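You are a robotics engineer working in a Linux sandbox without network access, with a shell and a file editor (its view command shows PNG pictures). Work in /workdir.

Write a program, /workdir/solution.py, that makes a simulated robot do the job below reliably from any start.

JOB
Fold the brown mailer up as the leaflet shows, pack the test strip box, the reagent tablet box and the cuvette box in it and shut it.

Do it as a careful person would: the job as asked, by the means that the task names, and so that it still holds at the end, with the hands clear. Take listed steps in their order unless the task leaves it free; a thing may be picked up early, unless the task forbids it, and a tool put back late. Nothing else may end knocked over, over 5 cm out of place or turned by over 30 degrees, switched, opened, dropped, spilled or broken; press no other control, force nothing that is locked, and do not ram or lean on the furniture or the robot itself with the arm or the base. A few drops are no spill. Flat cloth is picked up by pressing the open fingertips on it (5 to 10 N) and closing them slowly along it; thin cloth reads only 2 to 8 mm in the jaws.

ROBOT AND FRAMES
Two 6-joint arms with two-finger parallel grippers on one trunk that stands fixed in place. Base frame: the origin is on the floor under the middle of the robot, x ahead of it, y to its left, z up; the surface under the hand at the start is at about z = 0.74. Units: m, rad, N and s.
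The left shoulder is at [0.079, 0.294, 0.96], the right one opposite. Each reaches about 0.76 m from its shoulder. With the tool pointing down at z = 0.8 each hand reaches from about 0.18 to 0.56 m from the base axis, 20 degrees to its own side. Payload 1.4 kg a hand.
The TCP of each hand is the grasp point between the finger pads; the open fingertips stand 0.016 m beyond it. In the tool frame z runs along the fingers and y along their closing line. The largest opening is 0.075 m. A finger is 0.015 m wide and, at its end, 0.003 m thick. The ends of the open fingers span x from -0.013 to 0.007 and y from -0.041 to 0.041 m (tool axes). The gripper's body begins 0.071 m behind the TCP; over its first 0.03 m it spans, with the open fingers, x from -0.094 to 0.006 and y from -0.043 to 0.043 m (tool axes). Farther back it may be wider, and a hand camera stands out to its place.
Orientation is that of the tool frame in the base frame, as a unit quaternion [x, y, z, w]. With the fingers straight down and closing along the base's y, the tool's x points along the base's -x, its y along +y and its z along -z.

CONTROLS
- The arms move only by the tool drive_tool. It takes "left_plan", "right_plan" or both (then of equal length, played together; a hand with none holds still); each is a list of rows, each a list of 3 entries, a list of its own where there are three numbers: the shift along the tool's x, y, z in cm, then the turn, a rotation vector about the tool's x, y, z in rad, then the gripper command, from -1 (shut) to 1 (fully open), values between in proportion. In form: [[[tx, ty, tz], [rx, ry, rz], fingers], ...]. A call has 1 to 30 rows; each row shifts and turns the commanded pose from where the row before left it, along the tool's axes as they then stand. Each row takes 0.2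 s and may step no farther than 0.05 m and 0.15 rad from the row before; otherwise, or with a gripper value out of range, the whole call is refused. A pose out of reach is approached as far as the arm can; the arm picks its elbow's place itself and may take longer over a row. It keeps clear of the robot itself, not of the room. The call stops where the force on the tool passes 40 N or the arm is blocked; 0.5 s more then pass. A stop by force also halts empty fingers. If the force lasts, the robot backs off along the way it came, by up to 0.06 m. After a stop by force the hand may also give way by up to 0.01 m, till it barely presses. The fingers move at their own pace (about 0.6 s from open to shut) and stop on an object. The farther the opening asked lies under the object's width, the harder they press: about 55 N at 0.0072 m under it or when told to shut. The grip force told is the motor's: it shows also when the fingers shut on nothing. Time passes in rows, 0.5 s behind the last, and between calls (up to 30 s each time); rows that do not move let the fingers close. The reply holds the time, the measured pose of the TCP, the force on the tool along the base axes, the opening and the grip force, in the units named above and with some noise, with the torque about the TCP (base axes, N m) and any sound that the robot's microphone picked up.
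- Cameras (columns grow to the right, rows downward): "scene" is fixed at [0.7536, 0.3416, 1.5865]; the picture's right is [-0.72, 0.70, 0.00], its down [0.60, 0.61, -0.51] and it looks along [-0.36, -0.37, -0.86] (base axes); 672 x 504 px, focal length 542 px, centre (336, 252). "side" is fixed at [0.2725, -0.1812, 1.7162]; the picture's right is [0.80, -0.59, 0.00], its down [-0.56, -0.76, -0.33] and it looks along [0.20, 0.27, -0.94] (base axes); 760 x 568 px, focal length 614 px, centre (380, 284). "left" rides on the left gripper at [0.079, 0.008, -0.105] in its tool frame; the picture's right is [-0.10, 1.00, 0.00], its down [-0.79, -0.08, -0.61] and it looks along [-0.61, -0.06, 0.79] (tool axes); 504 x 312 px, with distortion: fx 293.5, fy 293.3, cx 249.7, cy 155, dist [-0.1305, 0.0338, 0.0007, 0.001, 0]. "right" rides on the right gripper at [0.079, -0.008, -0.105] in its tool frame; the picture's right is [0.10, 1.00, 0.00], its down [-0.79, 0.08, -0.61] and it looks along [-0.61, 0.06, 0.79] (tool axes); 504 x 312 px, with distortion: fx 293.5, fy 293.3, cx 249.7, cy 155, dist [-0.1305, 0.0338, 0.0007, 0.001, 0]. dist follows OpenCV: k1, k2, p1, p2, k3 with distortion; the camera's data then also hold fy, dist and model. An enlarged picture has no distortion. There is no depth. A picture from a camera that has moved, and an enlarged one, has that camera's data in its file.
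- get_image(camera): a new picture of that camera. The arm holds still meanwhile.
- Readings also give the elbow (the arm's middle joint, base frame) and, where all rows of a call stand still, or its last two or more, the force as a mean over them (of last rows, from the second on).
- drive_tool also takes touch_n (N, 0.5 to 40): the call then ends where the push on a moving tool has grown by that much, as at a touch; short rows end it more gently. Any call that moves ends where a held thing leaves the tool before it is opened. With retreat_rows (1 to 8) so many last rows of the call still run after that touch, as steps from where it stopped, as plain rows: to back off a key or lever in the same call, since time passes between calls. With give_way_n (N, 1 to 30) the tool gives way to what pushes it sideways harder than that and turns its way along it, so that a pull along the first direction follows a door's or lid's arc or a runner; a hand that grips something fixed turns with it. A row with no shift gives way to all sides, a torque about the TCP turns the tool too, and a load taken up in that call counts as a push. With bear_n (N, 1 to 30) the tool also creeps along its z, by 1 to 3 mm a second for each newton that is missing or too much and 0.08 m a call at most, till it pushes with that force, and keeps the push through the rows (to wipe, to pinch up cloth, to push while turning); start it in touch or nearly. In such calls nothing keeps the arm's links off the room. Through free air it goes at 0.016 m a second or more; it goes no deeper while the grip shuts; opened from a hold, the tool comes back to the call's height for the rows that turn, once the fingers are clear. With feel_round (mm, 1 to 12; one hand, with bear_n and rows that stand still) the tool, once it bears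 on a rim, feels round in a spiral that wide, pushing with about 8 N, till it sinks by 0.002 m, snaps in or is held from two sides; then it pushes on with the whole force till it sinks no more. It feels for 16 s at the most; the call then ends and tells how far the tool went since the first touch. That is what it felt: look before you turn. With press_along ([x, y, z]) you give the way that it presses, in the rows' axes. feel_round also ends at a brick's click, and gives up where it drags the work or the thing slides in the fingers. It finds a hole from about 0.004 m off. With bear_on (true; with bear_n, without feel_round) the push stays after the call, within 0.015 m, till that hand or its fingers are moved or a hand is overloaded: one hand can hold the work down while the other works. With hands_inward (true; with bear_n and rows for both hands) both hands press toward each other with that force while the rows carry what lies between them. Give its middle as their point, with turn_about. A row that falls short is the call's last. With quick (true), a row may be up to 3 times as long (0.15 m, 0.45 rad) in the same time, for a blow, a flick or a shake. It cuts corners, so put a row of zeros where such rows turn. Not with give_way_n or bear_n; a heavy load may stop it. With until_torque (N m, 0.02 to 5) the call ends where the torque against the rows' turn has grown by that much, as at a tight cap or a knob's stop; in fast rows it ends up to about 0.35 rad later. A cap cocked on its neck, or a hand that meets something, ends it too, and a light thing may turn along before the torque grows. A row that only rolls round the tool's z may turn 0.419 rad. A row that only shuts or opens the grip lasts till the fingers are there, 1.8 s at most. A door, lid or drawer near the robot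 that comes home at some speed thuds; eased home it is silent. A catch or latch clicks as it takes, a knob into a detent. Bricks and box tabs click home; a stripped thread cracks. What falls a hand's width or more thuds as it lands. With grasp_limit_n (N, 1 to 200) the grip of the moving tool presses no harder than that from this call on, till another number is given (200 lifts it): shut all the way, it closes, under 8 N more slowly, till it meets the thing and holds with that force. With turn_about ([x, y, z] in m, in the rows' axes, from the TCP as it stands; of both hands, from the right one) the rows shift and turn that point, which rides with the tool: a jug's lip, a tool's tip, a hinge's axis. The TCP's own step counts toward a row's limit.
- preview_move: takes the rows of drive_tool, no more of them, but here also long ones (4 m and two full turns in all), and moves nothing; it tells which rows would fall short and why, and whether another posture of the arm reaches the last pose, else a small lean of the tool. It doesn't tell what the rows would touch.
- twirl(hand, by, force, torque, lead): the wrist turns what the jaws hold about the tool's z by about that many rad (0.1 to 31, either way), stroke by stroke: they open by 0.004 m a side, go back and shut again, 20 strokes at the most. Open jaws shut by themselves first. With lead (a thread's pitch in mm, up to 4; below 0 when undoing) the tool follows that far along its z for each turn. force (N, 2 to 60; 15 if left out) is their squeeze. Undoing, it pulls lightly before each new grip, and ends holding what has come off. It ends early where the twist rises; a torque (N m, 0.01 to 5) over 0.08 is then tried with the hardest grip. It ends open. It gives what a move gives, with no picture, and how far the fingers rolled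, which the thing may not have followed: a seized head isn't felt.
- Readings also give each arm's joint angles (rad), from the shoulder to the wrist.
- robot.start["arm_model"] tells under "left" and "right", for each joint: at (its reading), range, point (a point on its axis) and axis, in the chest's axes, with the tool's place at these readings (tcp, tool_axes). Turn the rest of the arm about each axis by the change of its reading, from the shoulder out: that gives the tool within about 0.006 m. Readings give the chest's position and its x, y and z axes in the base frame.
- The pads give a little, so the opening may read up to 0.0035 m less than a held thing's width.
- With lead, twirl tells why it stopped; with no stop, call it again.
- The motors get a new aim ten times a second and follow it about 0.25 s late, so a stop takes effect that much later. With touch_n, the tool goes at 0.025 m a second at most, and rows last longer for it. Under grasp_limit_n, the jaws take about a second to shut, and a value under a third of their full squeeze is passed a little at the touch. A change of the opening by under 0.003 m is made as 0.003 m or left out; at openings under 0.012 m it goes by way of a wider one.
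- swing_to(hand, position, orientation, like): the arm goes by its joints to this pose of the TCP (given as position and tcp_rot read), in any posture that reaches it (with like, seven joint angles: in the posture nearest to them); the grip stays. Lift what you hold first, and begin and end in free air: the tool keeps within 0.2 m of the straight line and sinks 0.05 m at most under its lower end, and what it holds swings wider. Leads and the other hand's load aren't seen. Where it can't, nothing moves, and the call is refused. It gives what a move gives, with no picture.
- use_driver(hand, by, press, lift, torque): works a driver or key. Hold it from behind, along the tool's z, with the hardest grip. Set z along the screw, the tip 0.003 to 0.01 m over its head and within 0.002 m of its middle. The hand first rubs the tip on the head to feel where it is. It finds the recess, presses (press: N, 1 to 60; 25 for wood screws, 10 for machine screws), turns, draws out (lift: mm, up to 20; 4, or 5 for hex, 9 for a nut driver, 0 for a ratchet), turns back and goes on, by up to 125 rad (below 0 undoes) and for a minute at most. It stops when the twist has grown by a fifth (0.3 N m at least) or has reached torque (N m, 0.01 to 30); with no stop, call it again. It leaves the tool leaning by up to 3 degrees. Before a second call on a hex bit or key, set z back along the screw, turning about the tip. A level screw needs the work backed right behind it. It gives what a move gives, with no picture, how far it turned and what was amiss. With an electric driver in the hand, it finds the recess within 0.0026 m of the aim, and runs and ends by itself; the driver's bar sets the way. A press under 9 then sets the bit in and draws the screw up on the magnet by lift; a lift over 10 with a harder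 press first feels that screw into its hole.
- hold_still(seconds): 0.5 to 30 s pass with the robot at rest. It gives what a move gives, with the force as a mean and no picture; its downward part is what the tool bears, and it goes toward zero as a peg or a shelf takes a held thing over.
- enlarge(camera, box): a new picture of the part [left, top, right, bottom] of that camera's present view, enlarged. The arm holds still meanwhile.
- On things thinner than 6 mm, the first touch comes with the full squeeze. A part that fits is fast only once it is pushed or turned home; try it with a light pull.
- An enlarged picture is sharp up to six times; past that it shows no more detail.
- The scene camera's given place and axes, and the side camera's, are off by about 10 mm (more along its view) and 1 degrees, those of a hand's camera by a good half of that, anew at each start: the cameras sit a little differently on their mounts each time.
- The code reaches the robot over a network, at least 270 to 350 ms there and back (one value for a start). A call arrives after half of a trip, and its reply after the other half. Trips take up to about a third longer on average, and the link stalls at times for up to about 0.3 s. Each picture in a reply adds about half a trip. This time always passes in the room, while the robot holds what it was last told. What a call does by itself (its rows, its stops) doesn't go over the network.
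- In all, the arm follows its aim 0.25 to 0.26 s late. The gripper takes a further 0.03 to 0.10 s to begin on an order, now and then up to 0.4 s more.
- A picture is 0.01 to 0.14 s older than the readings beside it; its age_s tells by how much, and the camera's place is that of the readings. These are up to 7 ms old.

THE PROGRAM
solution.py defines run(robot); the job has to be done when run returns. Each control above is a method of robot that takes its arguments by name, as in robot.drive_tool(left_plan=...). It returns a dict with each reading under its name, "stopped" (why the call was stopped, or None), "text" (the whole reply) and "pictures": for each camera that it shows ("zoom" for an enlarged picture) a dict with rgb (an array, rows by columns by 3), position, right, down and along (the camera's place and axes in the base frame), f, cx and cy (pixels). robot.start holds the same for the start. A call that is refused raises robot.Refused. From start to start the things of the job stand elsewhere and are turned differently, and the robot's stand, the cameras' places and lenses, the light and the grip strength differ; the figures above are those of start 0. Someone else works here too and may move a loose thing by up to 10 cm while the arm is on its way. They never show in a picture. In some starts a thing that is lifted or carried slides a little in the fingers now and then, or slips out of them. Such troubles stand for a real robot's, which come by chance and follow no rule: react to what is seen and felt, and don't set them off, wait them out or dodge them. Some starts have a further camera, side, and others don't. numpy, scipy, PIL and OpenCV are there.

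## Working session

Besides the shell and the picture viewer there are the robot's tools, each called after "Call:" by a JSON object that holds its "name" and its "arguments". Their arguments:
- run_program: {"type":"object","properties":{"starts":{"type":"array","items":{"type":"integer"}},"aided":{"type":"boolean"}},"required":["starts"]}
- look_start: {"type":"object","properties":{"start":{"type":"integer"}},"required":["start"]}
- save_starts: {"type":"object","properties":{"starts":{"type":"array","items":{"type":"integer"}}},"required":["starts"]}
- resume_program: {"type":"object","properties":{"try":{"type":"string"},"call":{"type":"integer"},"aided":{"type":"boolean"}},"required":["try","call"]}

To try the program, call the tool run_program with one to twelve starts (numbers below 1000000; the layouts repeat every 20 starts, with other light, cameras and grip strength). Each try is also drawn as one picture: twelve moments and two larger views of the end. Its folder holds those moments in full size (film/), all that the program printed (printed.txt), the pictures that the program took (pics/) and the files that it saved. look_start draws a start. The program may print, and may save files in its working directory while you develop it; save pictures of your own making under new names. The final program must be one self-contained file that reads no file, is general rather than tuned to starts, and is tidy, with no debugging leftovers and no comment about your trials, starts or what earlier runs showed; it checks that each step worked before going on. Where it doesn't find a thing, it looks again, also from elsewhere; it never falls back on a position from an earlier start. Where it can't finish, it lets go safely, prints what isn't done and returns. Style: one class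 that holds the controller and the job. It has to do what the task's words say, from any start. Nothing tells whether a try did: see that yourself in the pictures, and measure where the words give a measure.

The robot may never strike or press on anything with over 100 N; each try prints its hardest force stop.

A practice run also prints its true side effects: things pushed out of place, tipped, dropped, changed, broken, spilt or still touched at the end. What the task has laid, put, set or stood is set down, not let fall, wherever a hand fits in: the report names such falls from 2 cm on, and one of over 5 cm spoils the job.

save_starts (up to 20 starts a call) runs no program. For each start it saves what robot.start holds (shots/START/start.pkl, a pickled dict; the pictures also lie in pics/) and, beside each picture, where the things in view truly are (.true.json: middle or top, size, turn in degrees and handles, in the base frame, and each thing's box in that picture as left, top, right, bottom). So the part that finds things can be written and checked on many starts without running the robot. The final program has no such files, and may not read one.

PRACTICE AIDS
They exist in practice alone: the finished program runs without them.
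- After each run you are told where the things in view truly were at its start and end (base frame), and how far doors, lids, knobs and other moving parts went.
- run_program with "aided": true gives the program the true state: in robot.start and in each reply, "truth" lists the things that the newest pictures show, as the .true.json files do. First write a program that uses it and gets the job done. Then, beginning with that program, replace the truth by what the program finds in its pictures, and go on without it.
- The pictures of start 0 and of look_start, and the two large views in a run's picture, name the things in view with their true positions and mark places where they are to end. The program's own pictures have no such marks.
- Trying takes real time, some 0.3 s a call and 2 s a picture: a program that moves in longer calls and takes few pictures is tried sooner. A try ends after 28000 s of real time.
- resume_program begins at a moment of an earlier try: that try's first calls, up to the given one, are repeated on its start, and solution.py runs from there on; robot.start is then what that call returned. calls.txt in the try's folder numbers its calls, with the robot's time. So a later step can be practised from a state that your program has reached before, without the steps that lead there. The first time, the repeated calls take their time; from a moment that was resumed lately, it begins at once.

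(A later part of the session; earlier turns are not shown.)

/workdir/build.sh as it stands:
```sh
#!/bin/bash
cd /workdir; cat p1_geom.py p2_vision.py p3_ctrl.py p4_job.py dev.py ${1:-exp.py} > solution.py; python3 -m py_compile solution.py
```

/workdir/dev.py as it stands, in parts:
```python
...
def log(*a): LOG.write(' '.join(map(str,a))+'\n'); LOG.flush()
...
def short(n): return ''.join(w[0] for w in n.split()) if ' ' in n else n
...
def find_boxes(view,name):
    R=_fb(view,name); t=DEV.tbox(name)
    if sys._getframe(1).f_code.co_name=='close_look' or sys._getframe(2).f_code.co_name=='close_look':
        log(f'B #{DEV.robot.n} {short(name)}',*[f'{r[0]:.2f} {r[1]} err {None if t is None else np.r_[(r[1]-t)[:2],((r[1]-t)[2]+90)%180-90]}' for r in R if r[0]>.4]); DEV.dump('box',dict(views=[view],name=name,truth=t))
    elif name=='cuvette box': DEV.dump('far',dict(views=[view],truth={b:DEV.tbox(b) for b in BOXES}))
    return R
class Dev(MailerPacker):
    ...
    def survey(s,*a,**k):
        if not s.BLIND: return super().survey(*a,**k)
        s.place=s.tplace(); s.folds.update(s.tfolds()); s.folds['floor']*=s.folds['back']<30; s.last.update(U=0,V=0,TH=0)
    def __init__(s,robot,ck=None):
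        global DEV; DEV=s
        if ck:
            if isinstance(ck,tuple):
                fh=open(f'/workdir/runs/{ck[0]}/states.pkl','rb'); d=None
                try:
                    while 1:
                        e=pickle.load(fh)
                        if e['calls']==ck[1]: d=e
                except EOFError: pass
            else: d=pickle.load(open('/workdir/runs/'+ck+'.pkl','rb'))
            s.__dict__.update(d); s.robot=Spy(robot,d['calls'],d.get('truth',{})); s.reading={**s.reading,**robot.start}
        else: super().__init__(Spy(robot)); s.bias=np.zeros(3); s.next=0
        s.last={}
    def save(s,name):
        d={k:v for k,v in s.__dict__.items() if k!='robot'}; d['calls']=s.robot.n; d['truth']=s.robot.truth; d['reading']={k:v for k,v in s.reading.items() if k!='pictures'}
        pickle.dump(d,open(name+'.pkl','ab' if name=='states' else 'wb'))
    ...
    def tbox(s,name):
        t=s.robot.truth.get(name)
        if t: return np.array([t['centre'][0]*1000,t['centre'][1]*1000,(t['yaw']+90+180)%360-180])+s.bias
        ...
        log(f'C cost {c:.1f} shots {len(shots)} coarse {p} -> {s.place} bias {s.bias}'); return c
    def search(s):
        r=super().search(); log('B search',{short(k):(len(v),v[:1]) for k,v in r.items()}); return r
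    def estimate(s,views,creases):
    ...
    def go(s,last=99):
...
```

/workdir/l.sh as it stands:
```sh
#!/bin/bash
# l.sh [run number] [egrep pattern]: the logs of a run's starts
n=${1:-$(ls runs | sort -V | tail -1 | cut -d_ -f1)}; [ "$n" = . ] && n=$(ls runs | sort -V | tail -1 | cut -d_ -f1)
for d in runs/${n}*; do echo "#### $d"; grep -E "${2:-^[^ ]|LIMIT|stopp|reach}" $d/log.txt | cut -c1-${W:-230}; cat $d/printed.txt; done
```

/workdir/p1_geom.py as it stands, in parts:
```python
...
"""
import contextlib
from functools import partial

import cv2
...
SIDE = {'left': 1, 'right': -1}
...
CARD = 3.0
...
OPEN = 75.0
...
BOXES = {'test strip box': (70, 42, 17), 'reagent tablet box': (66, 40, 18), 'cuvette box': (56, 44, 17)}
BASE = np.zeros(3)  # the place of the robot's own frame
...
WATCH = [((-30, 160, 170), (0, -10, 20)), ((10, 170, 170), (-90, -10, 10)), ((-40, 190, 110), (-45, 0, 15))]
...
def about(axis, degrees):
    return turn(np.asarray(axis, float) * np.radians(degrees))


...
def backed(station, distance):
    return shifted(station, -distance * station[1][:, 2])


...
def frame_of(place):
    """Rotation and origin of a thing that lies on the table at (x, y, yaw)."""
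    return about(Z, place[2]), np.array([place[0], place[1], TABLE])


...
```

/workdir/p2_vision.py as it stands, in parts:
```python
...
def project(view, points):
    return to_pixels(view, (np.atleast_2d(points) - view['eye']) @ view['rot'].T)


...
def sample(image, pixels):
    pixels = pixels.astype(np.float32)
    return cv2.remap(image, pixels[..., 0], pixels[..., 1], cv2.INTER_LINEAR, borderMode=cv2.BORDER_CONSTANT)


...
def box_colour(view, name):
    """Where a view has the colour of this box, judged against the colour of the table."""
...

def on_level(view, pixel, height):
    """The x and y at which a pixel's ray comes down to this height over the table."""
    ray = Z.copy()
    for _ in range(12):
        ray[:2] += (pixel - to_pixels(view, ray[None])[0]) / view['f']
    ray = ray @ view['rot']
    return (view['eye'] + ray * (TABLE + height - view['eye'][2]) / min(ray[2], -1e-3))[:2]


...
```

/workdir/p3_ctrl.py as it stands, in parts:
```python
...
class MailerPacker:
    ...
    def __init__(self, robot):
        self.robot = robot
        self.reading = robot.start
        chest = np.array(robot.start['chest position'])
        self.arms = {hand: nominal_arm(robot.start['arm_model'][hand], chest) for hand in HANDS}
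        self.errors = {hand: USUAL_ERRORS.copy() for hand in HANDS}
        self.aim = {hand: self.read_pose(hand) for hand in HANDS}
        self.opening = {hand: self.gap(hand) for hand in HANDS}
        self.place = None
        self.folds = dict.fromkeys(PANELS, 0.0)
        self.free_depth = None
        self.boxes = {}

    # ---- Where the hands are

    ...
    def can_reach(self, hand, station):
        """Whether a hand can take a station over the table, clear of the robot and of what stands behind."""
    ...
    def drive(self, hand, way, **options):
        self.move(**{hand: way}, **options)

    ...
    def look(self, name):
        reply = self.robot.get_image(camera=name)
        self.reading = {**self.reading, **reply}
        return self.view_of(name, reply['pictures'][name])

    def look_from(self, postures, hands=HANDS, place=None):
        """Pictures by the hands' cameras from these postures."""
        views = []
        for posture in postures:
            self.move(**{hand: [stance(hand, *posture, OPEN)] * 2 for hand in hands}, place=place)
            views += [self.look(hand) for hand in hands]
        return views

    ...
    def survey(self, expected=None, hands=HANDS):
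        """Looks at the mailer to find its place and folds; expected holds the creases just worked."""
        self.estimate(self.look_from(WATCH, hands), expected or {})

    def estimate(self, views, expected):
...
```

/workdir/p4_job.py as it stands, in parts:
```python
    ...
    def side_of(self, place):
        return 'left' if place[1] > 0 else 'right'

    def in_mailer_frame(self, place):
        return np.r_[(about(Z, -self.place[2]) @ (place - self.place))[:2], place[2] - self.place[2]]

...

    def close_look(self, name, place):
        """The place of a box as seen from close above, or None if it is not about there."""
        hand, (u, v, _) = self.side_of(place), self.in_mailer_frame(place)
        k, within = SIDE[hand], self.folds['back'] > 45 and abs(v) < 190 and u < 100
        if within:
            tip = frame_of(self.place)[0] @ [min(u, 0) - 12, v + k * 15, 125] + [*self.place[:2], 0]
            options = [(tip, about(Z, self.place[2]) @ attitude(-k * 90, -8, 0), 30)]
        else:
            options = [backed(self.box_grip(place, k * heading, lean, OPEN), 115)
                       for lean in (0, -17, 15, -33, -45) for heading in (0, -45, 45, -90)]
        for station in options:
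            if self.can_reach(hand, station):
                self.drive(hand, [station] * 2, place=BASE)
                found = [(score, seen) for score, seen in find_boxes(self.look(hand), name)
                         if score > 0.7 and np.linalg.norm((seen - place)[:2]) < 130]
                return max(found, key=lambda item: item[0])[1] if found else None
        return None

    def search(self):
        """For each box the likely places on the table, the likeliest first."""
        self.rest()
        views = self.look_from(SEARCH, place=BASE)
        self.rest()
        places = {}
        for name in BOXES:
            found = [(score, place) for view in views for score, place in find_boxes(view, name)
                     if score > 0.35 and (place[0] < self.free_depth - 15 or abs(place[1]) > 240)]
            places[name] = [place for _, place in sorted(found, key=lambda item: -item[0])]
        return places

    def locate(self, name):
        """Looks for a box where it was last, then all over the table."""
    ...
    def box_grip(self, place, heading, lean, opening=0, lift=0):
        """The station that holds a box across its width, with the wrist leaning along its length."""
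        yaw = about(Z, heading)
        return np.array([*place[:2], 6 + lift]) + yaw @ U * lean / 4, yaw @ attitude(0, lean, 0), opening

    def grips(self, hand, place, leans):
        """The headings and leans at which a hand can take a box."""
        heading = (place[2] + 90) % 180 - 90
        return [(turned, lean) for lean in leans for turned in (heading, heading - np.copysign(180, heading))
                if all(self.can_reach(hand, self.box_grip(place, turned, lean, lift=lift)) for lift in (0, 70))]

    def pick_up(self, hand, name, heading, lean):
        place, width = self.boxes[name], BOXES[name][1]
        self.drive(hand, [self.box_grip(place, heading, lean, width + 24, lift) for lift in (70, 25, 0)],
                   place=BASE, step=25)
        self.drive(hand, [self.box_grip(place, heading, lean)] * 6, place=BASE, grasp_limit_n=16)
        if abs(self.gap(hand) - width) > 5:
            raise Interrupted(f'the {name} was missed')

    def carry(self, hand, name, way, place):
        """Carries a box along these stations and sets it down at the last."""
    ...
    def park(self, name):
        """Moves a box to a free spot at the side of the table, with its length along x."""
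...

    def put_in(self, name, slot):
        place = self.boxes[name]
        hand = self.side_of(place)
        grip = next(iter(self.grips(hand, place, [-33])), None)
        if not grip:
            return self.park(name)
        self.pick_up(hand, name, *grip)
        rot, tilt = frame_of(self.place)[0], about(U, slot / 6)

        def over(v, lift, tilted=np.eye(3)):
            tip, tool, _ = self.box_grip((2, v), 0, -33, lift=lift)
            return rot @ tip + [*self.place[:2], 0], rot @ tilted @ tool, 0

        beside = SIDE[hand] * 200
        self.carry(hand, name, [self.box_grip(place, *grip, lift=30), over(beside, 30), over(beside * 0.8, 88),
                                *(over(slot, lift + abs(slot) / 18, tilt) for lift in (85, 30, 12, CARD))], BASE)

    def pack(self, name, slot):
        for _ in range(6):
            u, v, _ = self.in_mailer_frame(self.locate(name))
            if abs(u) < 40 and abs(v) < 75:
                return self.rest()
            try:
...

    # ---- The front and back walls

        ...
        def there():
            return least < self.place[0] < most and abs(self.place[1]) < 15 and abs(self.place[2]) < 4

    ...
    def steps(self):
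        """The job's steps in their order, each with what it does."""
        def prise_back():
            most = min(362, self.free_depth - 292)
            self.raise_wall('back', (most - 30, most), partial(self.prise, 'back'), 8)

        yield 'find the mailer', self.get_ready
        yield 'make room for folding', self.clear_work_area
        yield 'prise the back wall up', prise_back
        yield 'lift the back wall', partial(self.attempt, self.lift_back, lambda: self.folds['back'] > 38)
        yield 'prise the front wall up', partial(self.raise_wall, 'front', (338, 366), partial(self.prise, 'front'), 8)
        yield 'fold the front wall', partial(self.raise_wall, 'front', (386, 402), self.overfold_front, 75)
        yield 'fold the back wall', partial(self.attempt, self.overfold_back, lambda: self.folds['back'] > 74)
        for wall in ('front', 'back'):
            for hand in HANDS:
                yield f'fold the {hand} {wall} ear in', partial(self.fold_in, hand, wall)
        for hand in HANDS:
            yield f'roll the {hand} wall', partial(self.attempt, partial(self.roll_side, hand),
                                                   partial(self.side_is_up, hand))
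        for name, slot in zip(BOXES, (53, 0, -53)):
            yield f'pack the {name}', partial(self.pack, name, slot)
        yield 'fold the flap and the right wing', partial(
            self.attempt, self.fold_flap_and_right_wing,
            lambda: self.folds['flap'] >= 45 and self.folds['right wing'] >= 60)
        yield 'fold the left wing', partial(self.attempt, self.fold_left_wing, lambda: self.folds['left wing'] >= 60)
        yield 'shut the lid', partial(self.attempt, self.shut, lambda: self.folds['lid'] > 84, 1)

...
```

View /workdir/v/s.png

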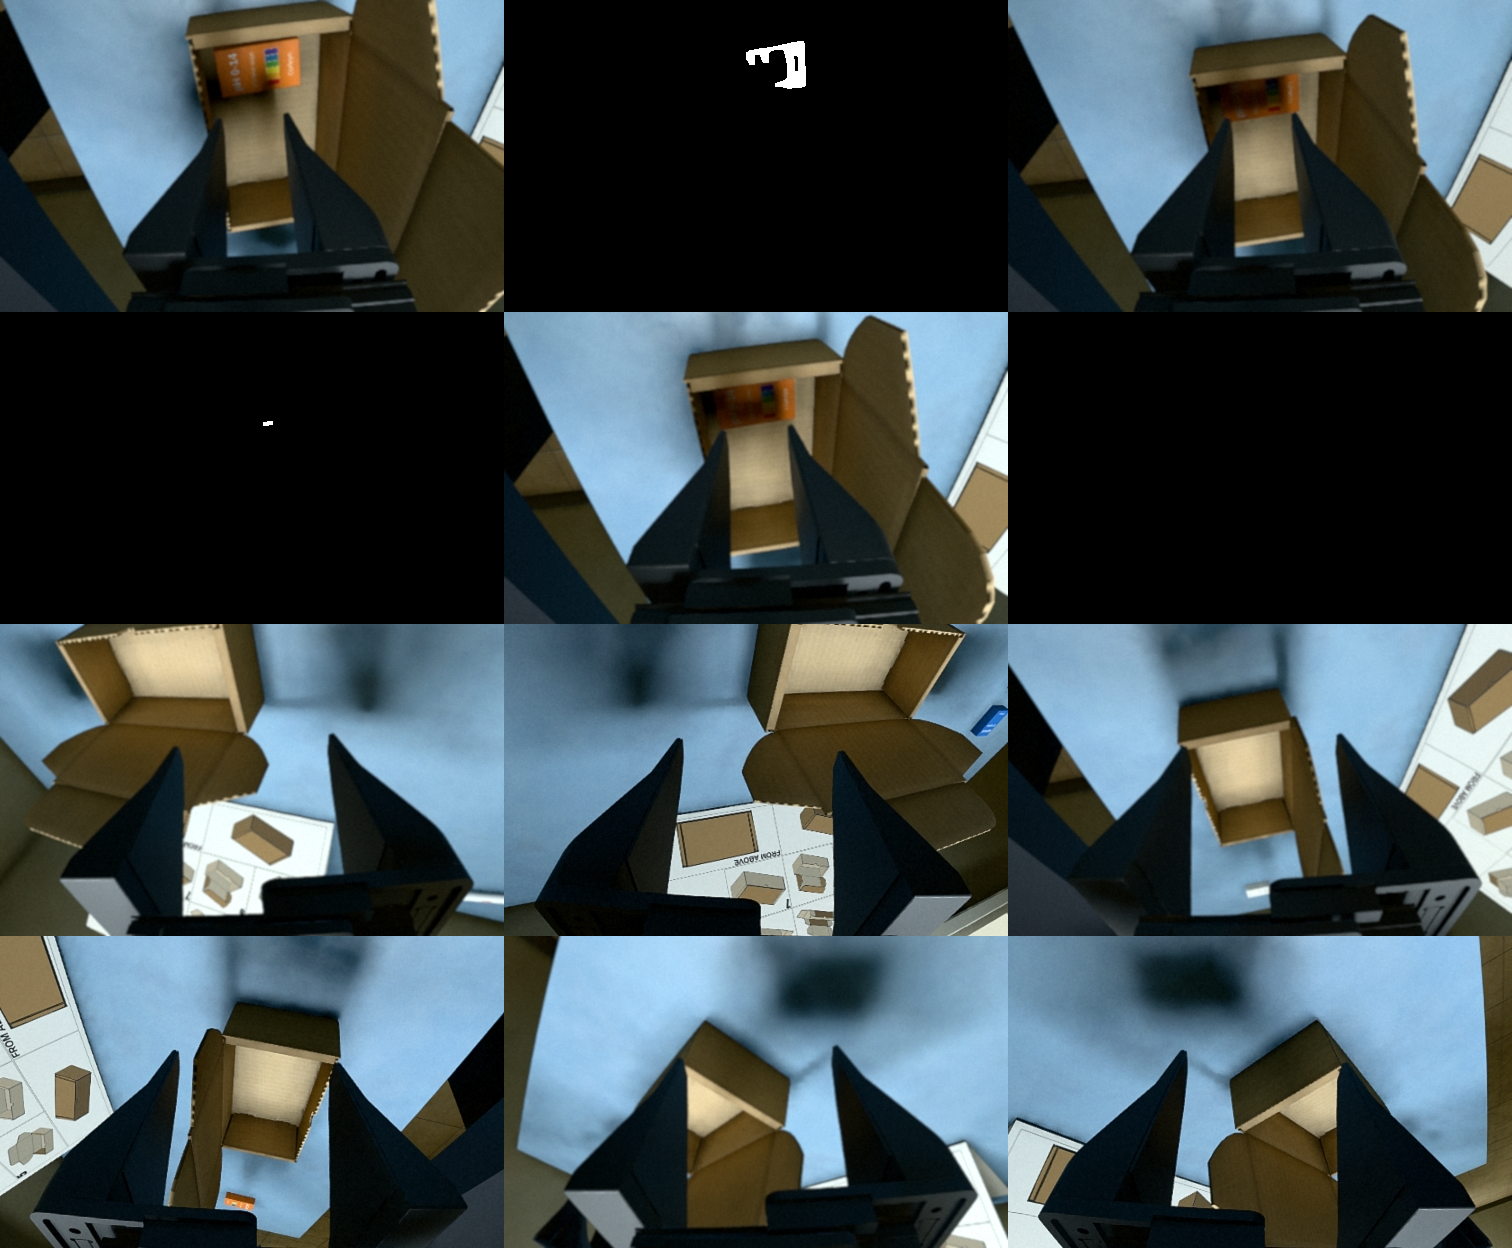

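```bash
cd /workdir && python3 - <<'E'
import re
p=open('p4_job.py').read()
old=p[p.index("    def close_look(self"):p.index("    def search(self")]
new='''    def close_look(self, name, place):
        """The place of a box as seen from close above, or None if it is not about there."""
        hand = self.side_of(place)
        for lean, heading in itertools.product((0, -17, 15, -33, -45), (0, -45, 45, -90)):
            station = backed(self.box_grip(place, SIDE[hand] * heading, lean, OPEN), 115)
            if self.can_reach(hand, station):
                self.drive(hand, [station] * 2, place=BASE)
                found = [(score, seen) for score, seen in find_boxes(self.look(hand), name)
                         if score > 0.7 and np.linalg.norm((seen - place)[:2]) < 130]
                return max(found, key=lambda item: item[0])[1] if found else None
        return None

'''
p=p.replace(old,new)
old=p[p.index("    def put_in(self"):p.index("    # ---- The front and back walls")]
new='''    def put_in(self, name, slot):
        place = self.locate(name)
        hand = self.side_of(place)
        grip = next(iter(self.grips(hand, place, [-33])), None)
        if not grip:
            return self.park(name)
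        self.pick_up(hand, name, *grip)
        rot, tilt = frame_of(self.place)[0], about(U, slot / 6)

        def over(v, lift, tilted=np.eye(3)):
            tip, tool, _ = self.box_grip((2, v), 0, -33, lift=lift)
            return rot @ tip + [*self.place[:2], 0], rot @ tilted @ tool, 0

        beside = SIDE[hand] * 200
        self.carry(hand, name, [self.box_grip(place, *grip, lift=30), over(beside, 30), over(beside * 0.8, 88),
                                *(over(slot, lift + abs(slot) / 18, tilt) for lift in (85, 30, 12, CARD))], BASE)
        self.survey()

    def is_packed(self, name):
        return max(share_inside(view, name, self.place) for view in self.views) > 0.3

'''
p=p.replace(old,new)
p=p.replace("""            yield f'pack the {name}', partial(self.pack, name, slot)
""","""            yield f'pack the {name}', partial(self.attempt, partial(self.put_in, name, slot),
                                              partial(self.is_packed, name), 5)
""")
open('p4_job.py','w').write(p)
p=open('p1_geom.py').read()
p=p.replace("import contextlib\n","import contextlib\nimport itertools\n")
open('p1_geom.py','w').write(p)
p=open('p2_vision.py').read()
p=p.replace('''def on_level(view''','''def share_inside(view, name, place):
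    """What share of this box's top a view shows between the mailer's walls."""
    rot, origin = frame_of(place)
    points = np.array([(u, v, 20) for u in range(-48, 49, 2) for v in range(-86, 87, 2)]) @ rot.T + origin
    return 4 * sample(box_colour(view, name), project(view, points)[None]).sum() / np.prod(BOXES[name][:2])


def on_level(view''')
open('p2_vision.py','w').write(p)
p=open('p3_ctrl.py').read()
p=p.replace("""        self.estimate(self.look_from(WATCH, hands), expected or {})
""","""        self.views = self.look_from(WATCH, hands)
        self.estimate(self.views, expected or {})
""").replace("""        self.boxes = {}
""","""        self.boxes = {}
        self.views = []
""")
open('p3_ctrl.py','w').write(p)
p=open('dev.py').read()
p=p.replace("if k!='robot'}; d['calls']","if k not in('robot','views')}; d['calls']")
p=p.replace("        s.last={}\n","        s.last={}; s.views=[]\n")
p=p.replace("    def search(s):","""    def is_packed(s,name):
        sh=[round(share_inside(v,name,s.place),2) for v in s.views]; t=s.tbox(name); t=None if t is None else s.in_mailer_frame(t)
        log('B inside',short(name),*sh,'true',t,s.robot.truth.get(name,{}).get('tilt'))
        return abs(t[1])<80 and abs(t[0])<45 if s.TRUTH else super().is_packed(name)
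    def search(s):""")
open('dev.py','w').write(p)
E
cat > exp.py <<'E'
def run(robot):
    Dev.TRUTH=True
    Dev(robot,'064_start16/ck13').go()
E
./build.sh; cat build.sh
```

```text
#!/bin/bash
cd /workdir; cat p1_geom.py p2_vision.py p3_ctrl.py p4_job.py dev.py ${1:-exp.py} > solution.py; python3 -m py_compile solution.py
```

Call:
{"name": "resume_program", "arguments": {"try": "064_start16", "call": 331, "aided": true}}

```text
start 16: the program ran to its end; ended at 966 s after 179 calls; force stops 0; side effects: none; picture: runs/065_start16/film.png
truly, at the start (base frame, m): brown mailer middle [0.356, 0.009, 0.741], turned -85.0 degrees; test strip box middle [0.516, 0.378, 0.748], turned 173.0 degrees; brown mailer inside top [0.36, 0.01, 0.743], turned -85.0 degrees; reagent tablet box middle [0.301, 0.296, 0.749], turned -110.0 degrees; cuvette box middle [0.278, -0.244, 0.748], turned -64.0 degrees; brown mailer right outer wall middle [0.367, -0.119, 0.741], turned to -0.0 degrees (shut 90.0, open 0.0); brown mailer right front ear middle [0.284, -0.117, 0.741], turned to -0.0 degrees (shut 90.0, open 0.0); brown mailer right wall top middle [0.371, -0.153, 0.741], turned to 0.0 degrees (shut 90.0, open 0.0); brown mailer left inner wall middle [0.338, 0.204, 0.741], turned to 0.0 degrees (shut 90.0, open 0.0); brown mailer right inner wall middle [0.374, -0.186, 0.741], turned to 0.0 degrees (shut 90.0, open 0.0); brown mailer front wall middle [0.272, 0.002, 0.741], turned to 0.0 degrees (shut 90.0, open 0.0); brown mailer right back ear middle [0.449, -0.102, 0.741], turned to 0.0 degrees (shut 90.0, open 0.0); brown mailer left wall top middle [0.341, 0.171, 0.741], turned to 0.0 degrees (shut 90.0, open 0.0); brown mailer back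 wall middle [0.44, 0.017, 0.741], turned to -0.0 degrees (shut 90.0, open 0.0); brown mailer left outer wall middle [0.344, 0.138, 0.741], turned to -0.0 degrees (shut 90.0, open 0.0); brown mailer left back ear middle [0.428, 0.135, 0.741], turned to 0.0 degrees (shut 90.0, open 0.0)
truly, at the end (base frame, m): brown mailer middle [0.364, -0.003, 0.741], turned -87.0 degrees; test strip box middle [0.353, 0.052, 0.751], turned 95.0 degrees; brown mailer inside top [0.368, -0.003, 0.743], turned -87.0 degrees; reagent tablet box middle [0.359, -0.002, 0.752], turned -86.0 degrees; brown mailer right wall top middle [0.369, -0.098, 0.803], turned to 80.3 degrees (shut 90.0, open 0.0); brown mailer left wall top middle [0.358, 0.092, 0.803], turned to 80.1 degrees (shut 90.0, open 0.0); brown mailer right outer wall middle [0.37, -0.101, 0.772], turned to 89.6 degrees (shut 90.0, open 0.0); brown mailer right front ear middle [0.339, -0.1, 0.771], turned to 89.5 degrees (shut 90.0, open 0.0); brown mailer right lid wing middle [0.369, -0.09, 0.779], turned to 89.0 degrees (shut 90.0, open 0.0); brown mailer right inner wall middle [0.369, -0.094, 0.774], turned to 99.0 degrees (shut 90.0, open 0.0); brown mailer left outer wall middle [0.358, 0.095, 0.772], turned to 89.6 degrees (shut 90.0, open 0.0); brown mailer left front ear middle [0.328, 0.09, 0.771], turned to 89.5 degrees (shut 90.0, open 0.0); brown mailer left lid wing middle [0.359, 0.084, 0.779], turned to 89.0 degrees (shut 90.0, open 0.0); brown mailer left inner wall middle [0.358, 0.088, 0.774], turned to 99.1 degrees (shut 90.0, open 0.0); brown mailer right back ear middle [0.399, -0.096, 0.77], turned to 89.5 degrees (shut 90.0, open 0.0); brown mailer left back ear middle [0.388, 0.094, 0.77],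 turned to 89.5 degrees (shut 90.0, open 0.0)
truly, parts that move: brown mailer right outer wall turns from 90 (shut) to 0 (open) degrees: -0 at the start, -0 to 90.4 on the way, 89.6 at the end; brown mailer right front ear turns from 90 (shut) to 0 (open) degrees: -0 at the start, -13 to 149.1 on the way, 89.5 at the end; brown mailer right wall top turns from 90 (shut) to 0 (open) degrees: 0 at the start, 0 to 99.1 on the way, 80.3 at the end; brown mailer left inner wall turns from 90 (shut) to 0 (open) degrees: 0 at the start, 0 to 110 on the way, 99.1 at the end; brown mailer right inner wall turns from 90 (shut) to 0 (open) degrees: 0 at the start, 0 to 110.5 on the way, 99 at the end; brown mailer front wall turns from 90 (shut) to 0 (open) degrees: 0 at the start, 0 to 91.1 on the way, 89.1 at the end; brown mailer right back ear turns from 90 (shut) to 0 (open) degrees: 0 at the start, -11 to 152.2 on the way, 89.5 at the end; brown mailer left wall top turns from 90 (shut) to 0 (open) degrees: 0 at the start, 0 to 90.8 on the way, 80.1 at the end
```

```bash
cd /workdir && ./l.sh 065; ./l.sh 065 'shut|carry|pick' | cut -c1-200
```

```text
#### runs/065_start16
== 13 pack the test strip box: call 331 t 618 real 497
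B inside tsb true [  23.2  428.4 -183. ] 0
B #333 tsb 0.85 [385.6 428.5  -1. ] err [ 3.9  0.6 -1.1]
S #346 [381.9  -2.1   2.6] err [ 0.2 -0.9 -0.5] ro=90 rfe=90 rt=80 li=99 ri=99 front=91 rbe=90 lt=80 back=89 lo=90 lbe=90 lfe=90 lw=9 lid=2
B inside tsb 0.42 0.98 0.3 0.78 0.0 0.3 true [  -5.1   53.4 -179. ] 0
== 14 pack the reagent tablet box: call 346 t 645 real 537
B inside rtb 0.0 0.0 0.0 0.0 0.0 0.0 true [130.1 423.6  -3. ] 0
B #348 rtb 0.95 [490.6 430.4  -0.5] err [ 1.9  1.5 -0.6]
S #361 [382.1  -2.2   2.6] err [ 0.4 -1.1 -0.5] ro=90 rfe=90 rt=80 li=99 ri=99 front=91 rbe=90 lt=80 back=89 lo=90 lbe=90 lfe=90 lw=9 lid=2
B inside rtb 0.9 1.05 0.9 1.14 0.44 0.79 true [-4.  -0.8  1. ] 0
== 15 pack the cuvette box: call 361 t 675 real 585
B inside cb 0.0 0.0 0.0 0.0 0.0 0.0 true [ -29.1 -426.1   -2. ] 0
B #363 cb 0.86 [ 379.3 -426.4    0.5] err [ 3.6  1.7 -0.6]
S #376 [381.9  -1.3   2.7] err [ 0.2 -0.1 -0.4] ro=90 rfe=90 rt=80 li=99 ri=99 front=91 rbe=90 lt=80 back=89 lo=90 lbe=90 lfe=90 lw=9 lid=2
B inside cb 1.08 0.76 1.09 0.54 0.23 0.0 true [ -4.8 -51.8   1. ] 0
== 16 fold the flap and the right wing: call 376 t 705 real 632
S #399 [376.1   0.5   1.4] err [ 2.4  1.7 -0.7] ro=90 rfe=90 rt=80 li=99 ri=99 front=91 rbe=90 lt=80 back=90 lo=90 lbe=90 lfe=90 lw=4(9) flap=35
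S #417 [374.4  -0.5   2.2] err [-0.3 -1.3  0.1] ro=90 rfe=90 rt=80 li=99 ri=99 front=91 rbe=90 lt=80 back=90 lo=90 lbe=90 lfe=90 lw=9(4) rw=86(89) flap=35(25)
S #440 [372.5   3.3   1.1] err [1.8 2.5 0. ] ro=90 rfe=90 rt=80 li=99 ri=99 front=90 rbe=90 lt=80 back=90 lo=90 lbe=90 lfe=90 lw=4(9) rw=86 flap=66
S #450 [371.1   0.3   1.4] err [ 0.4 -1.6  0.3] ro=90 rfe=90 rt=80 li=99 ri=99 front=90 rbe=90 lt=80 back=90 lo=90 lbe=90 lfe=90 lw=9(4) rw=86(90) flap=66
== 17 fold the left wing: call 450 t 847 real 957
S #459 [371.6  -2.2   1.6] err [-0.1 -4.1 -0.5] ro=90 rfe=90 rt=80 li=99 ri=99 front=90 rbe=90 lt=80 back=90 lo=90 lbe=90 lfe=90 lw=9 rw=86 lid=1 flap=66
S #477 [374.3   0.3   1.9] err [ 0.7 -0.5 -0.2] ro=90 rfe=90 rt=80 li=99 ri=99 front=89 rbe=90 lt=80 back=89 lo=90 lbe=90 lfe=90 lw=87(90) rw=86 flap=66
== 18 shut the lid: call 477 t 899 real 1088
S #510 [357.8  -2.6   3.3] err [ 1.1 -0.5  0.2] ro=90 rfe=90 rt=80 li=99 ri=99 front=89 rbe=90 lt=80 back=91 lo=90 lbe=90 lfe=90 lw=89 rw=89 lid=90(87) flap=90
== end: call 510 t 965 real 1202
E test strip box [  -8.    55.5 -178. ] 0.751 0
E reagent tablet box [-4.9  1.3  1. ] 0.752 0
E cuvette box [ -5.9 -52.8   1. ] 0.751 0
#### runs/065_start16
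  #334 pick_up:855 |l [378 427   4] e[ 0.8 -2.1 -2.2] F[-1 -1  2] g66.0 > 
  #335 pick_up:857 |l [378 427   3] e[ 0.5 -1.9 -2.9] F[-1  0  0] g41.4 > 
  #336 carry:864 |l [368  50  12] e[-4.3 -1.4  0.5] F[-1  0  2] g41.4 > 
  #337 carry:871 |l [365  50 101] e[-2.6 -1.  -0.8] F[ 0  0 -1] g47.4 > 
  #349 pick_up:855 |l [483 428   3] e[ 0.7 -2.1 -3.2] F[ 0 -1  1] g63.9 > 
  #350 pick_up:857 |l [482 428   2] e[ 0.1 -2.6 -3.9] F[-1  0  0] g39.6 > 
  #351 carry:864 |l [371  -3  10] e[-4.4 -1.4  1.3] F[0 0 1] g39.6 > 
  #352 carry:871 |l [368  -3  98] e[-2.9 -1.3 -0.5] F[ 0  2 -4] g45.6 > 
  #364 pick_up:855 |r [ 376 -426    7] e[5.  1.  0.7] F[-1 -1  3] g68.1 > 
  #365 pick_up:857 |r [ 376 -425    6] e[4.8 1.3 0.2] F[1 0 0] g43.2 > 
  #366 carry:864 |r [380 -53  12] e[1.3 1.2 0.4] F[-1 -1  1] g43.2 > 
  #367 carry:871 |r [374 -54 101] e[ 0.9  0.5 -0.7] F[ 0  0 -2] g49.2 > 
== 18 shut the lid: call 477 t 899 real 1088
  #478 shut:1254 |l [58 26 41] e[-5.  -2.2 -1. ] F[ 5  0 -3] g0.0 |r [ 48  18 192] e[1.8 2.7 1.4] F[ 1 -1  1] g28.2 > U=-5
  #479 shut:1256 |r [ 41  14 166] e[-5.  -1.1 -2.8] F[0 0 6] g28.2 > lid=3 flap=98
  #480 shut:1259 |r [ 25  14 161] e[-9.7 -1.4 -7. ] F[-3 -2  3] g23.4 > lid=9 flap=101
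  #481 shut:1259 |r [ 15  14 160] e[-6.8 -1.1 -5.4] F[5 4 5] g23.4 > back=91 lid=13 flap=95
  #482 shut:1259 |r [  6  15 158] e[-2.4 -0.1 -3.7] F[3 2 3] g23.4 > lid=17 flap=92
  #483 shut:1259 |r [ -8  15 151] e[-0.3  0.2 -2.1] F[3 0 4] g23.7 > lid=26 flap=86
  #484 shut:1259 |r [-23  15 138] e[-2.1  0.3 -1.2] F[4 2 4] g27.9 > lid=36 flap=84
  #485 shut:1259 |r [-30  15 125] e[-2.  -0.3 -1.1] F[1 1 3] g31.2 > rw=88 lid=44
  #486 shut:1262 |l [58 26 41] e[-5.3 -1.9 -1.3] F[ 2  0 -1] g0.0 |r [-33  13 117] e[-2.7 -1.7 -3.7] F[1 1 2] g34.2 > lid=49 flap=86
  #487 shut:1262 |l [57 25 42] e[-6.  -2.5 -0.4] F[ 3  0 -1] g0.0 |r [-32  13 109] e[-2.4 -1.9 -3.6] F[0 2 1] g37.2 > lid=52 flap=96
  #488 shut:1262 |l [56 26 41] e[-6.6 -2.4 -0.8] F[2 0 0] g0.0 |r [-28  13 103] e[-1.5 -1.9 -4.1] F[0 1 2] g37.2 > flap=109 U=-3
  #489 shut:1262 |l [57 26 41] e[-6.4 -2.2 -1.4] F[3 0 0] g0.0 |r [-22  13 101] e[ 1.7 -2.  -2.6] F[-2  0  4] g33.6 > flap=123
  #490 shut:1262 |l [56 26 41] e[-6.5 -2.2 -1.3] F[ 2  0 -1] g0.0 |r [-20  14  96] e[ 6.  -1.4  0.1] F[-2 -2  3] g34.8 > flap=128
  #491 shut:1262 |l [56 26 41] e[-6.8 -2.1 -1.3] F[-1  0  1] g0.0 |r [-20  14  94] e[ 9.8 -1.3  3.2] F[-2 -1  6] g31.5 > lid=54 flap=133
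  #492 shut:1264 |r [-41  14  87] e[ 1.6 -0.7 -3. ] F[2 1 2] g40.5 > lw=88 lid=59 flap=119 U=-16 V=-2
  #493 shut:1264 |r [-49  14  79] e[ 0.4 -1.4 -3.3] F[1 0 3] g53.4 > lid=64 flap=105
  #494 shut:1264 |r [-52  13  71] e[ 2.1 -1.6 -1.9] F[ 1 -1  6] g56.4 > lid=70 flap=104
  #495 shut:1264 |r [-55  14  62] e[ 0.8 -1.4 -2.5] F[0 0 4] g56.4 > lid=79 flap=99
  #496 shut:1264 |r [-55  13  56] e[ 0.8 -1.8 -2.9] F[ 0 -1  4] g56.4 > lid=85 flap=94
  #497 shut:1264 |r [-56  13  52] e[ 0.4 -1.6 -3.2] F[1 0 5] g56.4 > lid=88 flap=92
  #498 shut:1264 |r [-56  13  51] e[ 0.6 -1.8 -3.7] F[ 0 -2  4] g56.4 > lid=90 flap=90
  #500 shut:1267 |l [ 89 219  98] e[-0.9 -1.2 -2. ] F[ 1  1 -1] g0.0 |r [ -84 -102  154] e[ 2.2  2.8 -0.6] F[1 3 1] g56.4 > 
```

View /workdir/runs/065_start16/film.png

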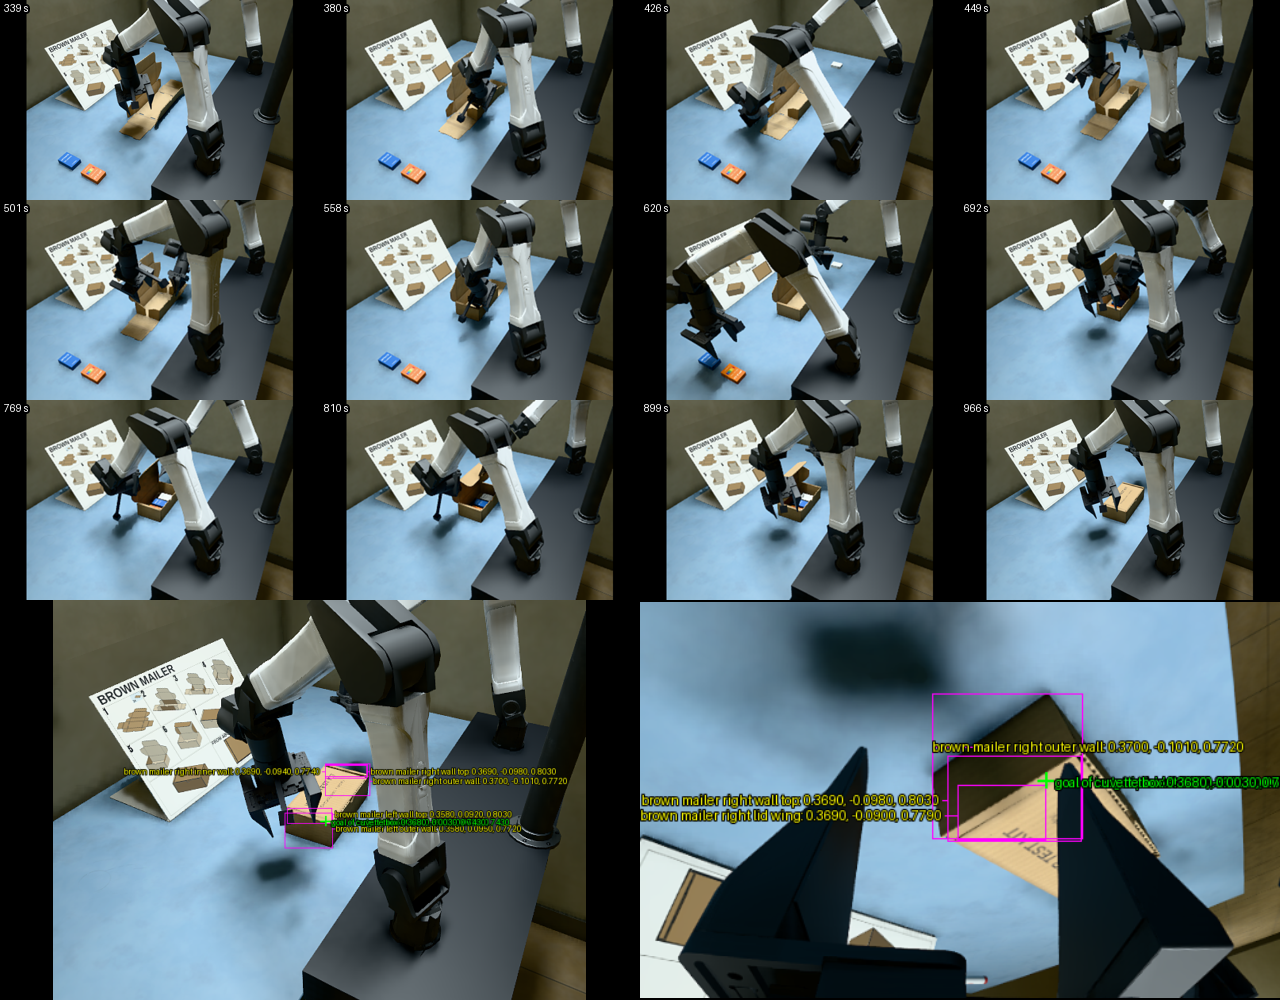

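```bash
cd /workdir && ./l.sh 065 'lid_held|fold_flap|fold_wing|wait|front_wall' | cut -c1-170
```

```text
#### runs/065_start16
  #377 lid_held:1107 |l [ 52  70 120] e[-1.9 -1.7  1.7] F[1 1 2] g39.6 > 
  #378 lid_held:1108 |l [ 52  70 119] e[-1.8 -2.3  0.9] F[0 0 1] g2.1 > lw=3 lid=1 U=-3
  #379 lid_held:1111 |l [ 52  70 119] e[-1.8 -2.1  0.5] F[-6  0  3] g2.1 > 
  #380 fold_flap:1199 |r [ 78   2 212] e[0.2 1.7 1.5] F[ 0 -1  1] g0.0 > 
  #381 fold_flap:1200 |r [ 48   2 207] e[-14.6   1.7  -3.3] F[6 0 0] g0.0 > flap=7
  #382 fold_flap:1200 |r [ 46   1 208] e[-14.5   2.   -5.7] F[6 2 0] g0.0 > U=-6 TH=-2
  #383 fold_flap:1200 |r [ 39   0 207] e[-10.9   2.5  -6.7] F[6 3 2] g0.0 > flap=12 U=-9
  #384 fold_flap:1200 |r [ 32   0 205] e[-3.4  4.1 -3.9] F[7 3 4] g0.0 > flap=19
  #385 fold_flap:1200 |r [ 24  -1 201] e[2.6 5.2 1.7] F[4 3 5] g0.0 > flap=27
  #386 fold_flap:1200 |r [ 21  -2 192] e[11.   4.6  5.8] F[5 2 6] g0.0 > flap=38
  #387 fold_flap:1200 |r [ 20  -1 185] e[20.9  5.1 13.6] F[ 2 -3  8] g0.0 > flap=46
  #388 fold_flap:1200 |r [ 20   0 178] e[29.8  6.8 25.1] F[ 4  0 11] g0.0 > flap=57
  #389 fold_flap:1200 |r [ 22   2 174] e[30.7  7.5 29.4] F[ 2 -2 11] g0.0 > flap=62
  #390 fold_flap:1200 |r [ 23   2 173] e[31.3  7.7 29.9] F[ 1 -3 12] g0.0 > 
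  #391 wait > 
  #392 fold_flap:1203 |r [ 17 -62 263] e[ 1.3  1.7 -0.8] F[-2  0 -2] g0.0 > flap=35
  #393 fold_flap:1204 |r [  21 -209  200] e[ 1.4  1.3 -0. ] F[-5  1 -1] g0.0 > 
  #400 fold_wing:1216 |r [  80 -123  111] e[2.3 1.3 0.7] F[1 0 1] g0.0 > 
  #401 fold_wing:1217 |r [ 27 -66 114] e[5.4 2.  3. ] F[-1 -2 -2] g0.0 > rw=130 U=2
  #402 fold_wing:1218 |r [ 33 -60 114] e[5.9 1.1 3.2] F[-1 -2  1] g0.0 > rw=141 V=2
  #403 fold_wing:1218 |r [ 38 -55 112] e[7.5 0.9 3.9] F[-4 -3  1] g0.0 > rw=150
  #404 fold_wing:1218 |r [ 36 -55 110] e[7.9 1.8 3.4] F[ 1 -1  0] g0.0 > rw=148 U=4
  #405 fold_wing:1218 |r [ 36 -55 110] e[8.2 2.3 3. ] F[ 2 -1 -1] g0.0 > 
  #406 wait > 
  #407 fold_wing:1220 |r [  26 -177  168] e[ 1.7  2.2 -0. ] F[ 0  0 -2] g0.0 > rw=86
  #408 lid_held:1114 |l [ 53 166 149] e[-1.5 -0.4 -3.3] F[-4 -3  0] g24.0 > lw=9 U=1
  #418 lid_held:1107 |l [ 52  71 119] e[-2.9 -1.   0.8] F[-2  1  2] g39.9 > 
  #419 lid_held:1108 |l [ 52  71 119] e[-2.7 -1.4  0.4] F[0 0 2] g2.1 > lw=3 U=-4
  #420 lid_held:1111 |l [ 52  71 119] e[-2.3 -1.4  0.4] F[0 0 0] g2.1 > 
  #421 fold_flap:1199 |r [ 77   2 211] e[1.2 2.3 1. ] F[-5 -2 -2] g0.0 > 
  #422 fold_flap:1200 |r [ 38   2 206] e[-22.8   1.8  -4.9] F[4 2 1] g0.0 > 
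  #423 fold_flap:1200 |r [ 41  -1 206] e[-25.1  -0.2  -7.9] F[4 1 1] g0.0 > 
  #424 fold_flap:1200 |r [ 36  -3 203] e[-23.9  -2.5 -11.2] F[4 2 0] g0.0 > 
  #425 fold_flap:1200 |r [ 32  -2 199] e[-17.3  -3.7 -11.8] F[7 3 1] g0.0 > flap=38
  #426 fold_flap:1200 |r [ 28  -1 195] e[-10.6  -3.7 -10.7] F[6 3 2] g0.0 > flap=45
  #427 fold_flap:1200 |r [ 25   1 189] e[-2.4 -2.8 -6.7] F[6 1 4] g0.0 > flap=54
  #428 fold_flap:1200 |r [ 23   3 182] e[ 6.8 -0.5 -0.1] F[4 0 7] g0.0 > flap=65
  #429 fold_flap:1200 |r [ 20   3 171] e[11.8  1.5  5.5] F[ 0 -2  4] g0.0 > flap=89
  #430 fold_flap:1200 |r [  7  -1 153] e[ 3.9 -0.3 -1. ] F[-1  1  5] g0.0 > flap=112
  #431 fold_flap:1200 |r [  8  -2 154] e[ 1.2 -2.3 -3.9] F[-3 -1  2] g0.0 > 
  #432 wait > 
  #433 fold_flap:1203 |r [ 15 -62 263] e[ 1.2  1.9 -1.2] F[ 0  0 -2] g0.0 > flap=66
  #434 fold_flap:1204 |r [  22 -208  200] e[2.  2.  0.2] F[-4  2  0] g0.0 > 
  #441 lid_held:1114 |l [ 52 165 150] e[-1.7 -1.2 -2.5] F[-5 -3  0] g24.0 > lw=9
  #451 front_wall_held:1087 |r [-52 -55  33] e[ 2.1  2.7 -0.7] F[-1 -1  2] g36.0 > 
  #452 front_wall_held:1088 |r [-52 -55  32] e[ 2.   2.5 -1. ] F[1 1 1] g2.4 > U=2
  #453 front_wall_held:1091 |r [-55 -57  31] e[ 0.1  0.7 -2.7] F[ 0  3 11] g2.4 > floor=3
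  #460 fold_wing:1216 |l [ 69 126 110] e[-1.8 -0.9 -0.8] F[1 1 2] g0.0 > 
  #461 fold_wing:1217 |l [ 25  64 113] e[ 1.4 -1.9  2.4] F[-3  1  1] g0.0 > front=88 lw=132 floor=1
  #462 fold_wing:1218 |l [ 31  58 112] e[ 2.1 -1.1  2. ] F[-5  1  1] g0.0 > lw=143 lid=-1
  #463 fold_wing:1218 |l [ 36  54 111] e[ 2.5 -0.6  1.8] F[ 2  2 -2] g0.0 > lw=149
  #464 fold_wing:1218 |l [ 35  55 110] e[ 3.2 -0.9  2. ] F[ 2  0 -1] g0.0 > 
  #465 fold_wing:1218 |l [ 36  55 110] e[ 2.8 -0.6  2.1] F[-1  2  0] g0.0 > 
  #466 wait > 
  #467 fold_wing:1220 |l [ 22 178 167] e[-1.8 -0.9 -1.5] F[ 1  0 -2] g0.0 > lw=87
  #468 front_wall_held:1095 |r [ -58 -103   96] e[ 1.   2.5 -1.8] F[ 3  2 -2] g30.3 > lid=1 U=2
  #499 wait > 
  #501 wait > 
```

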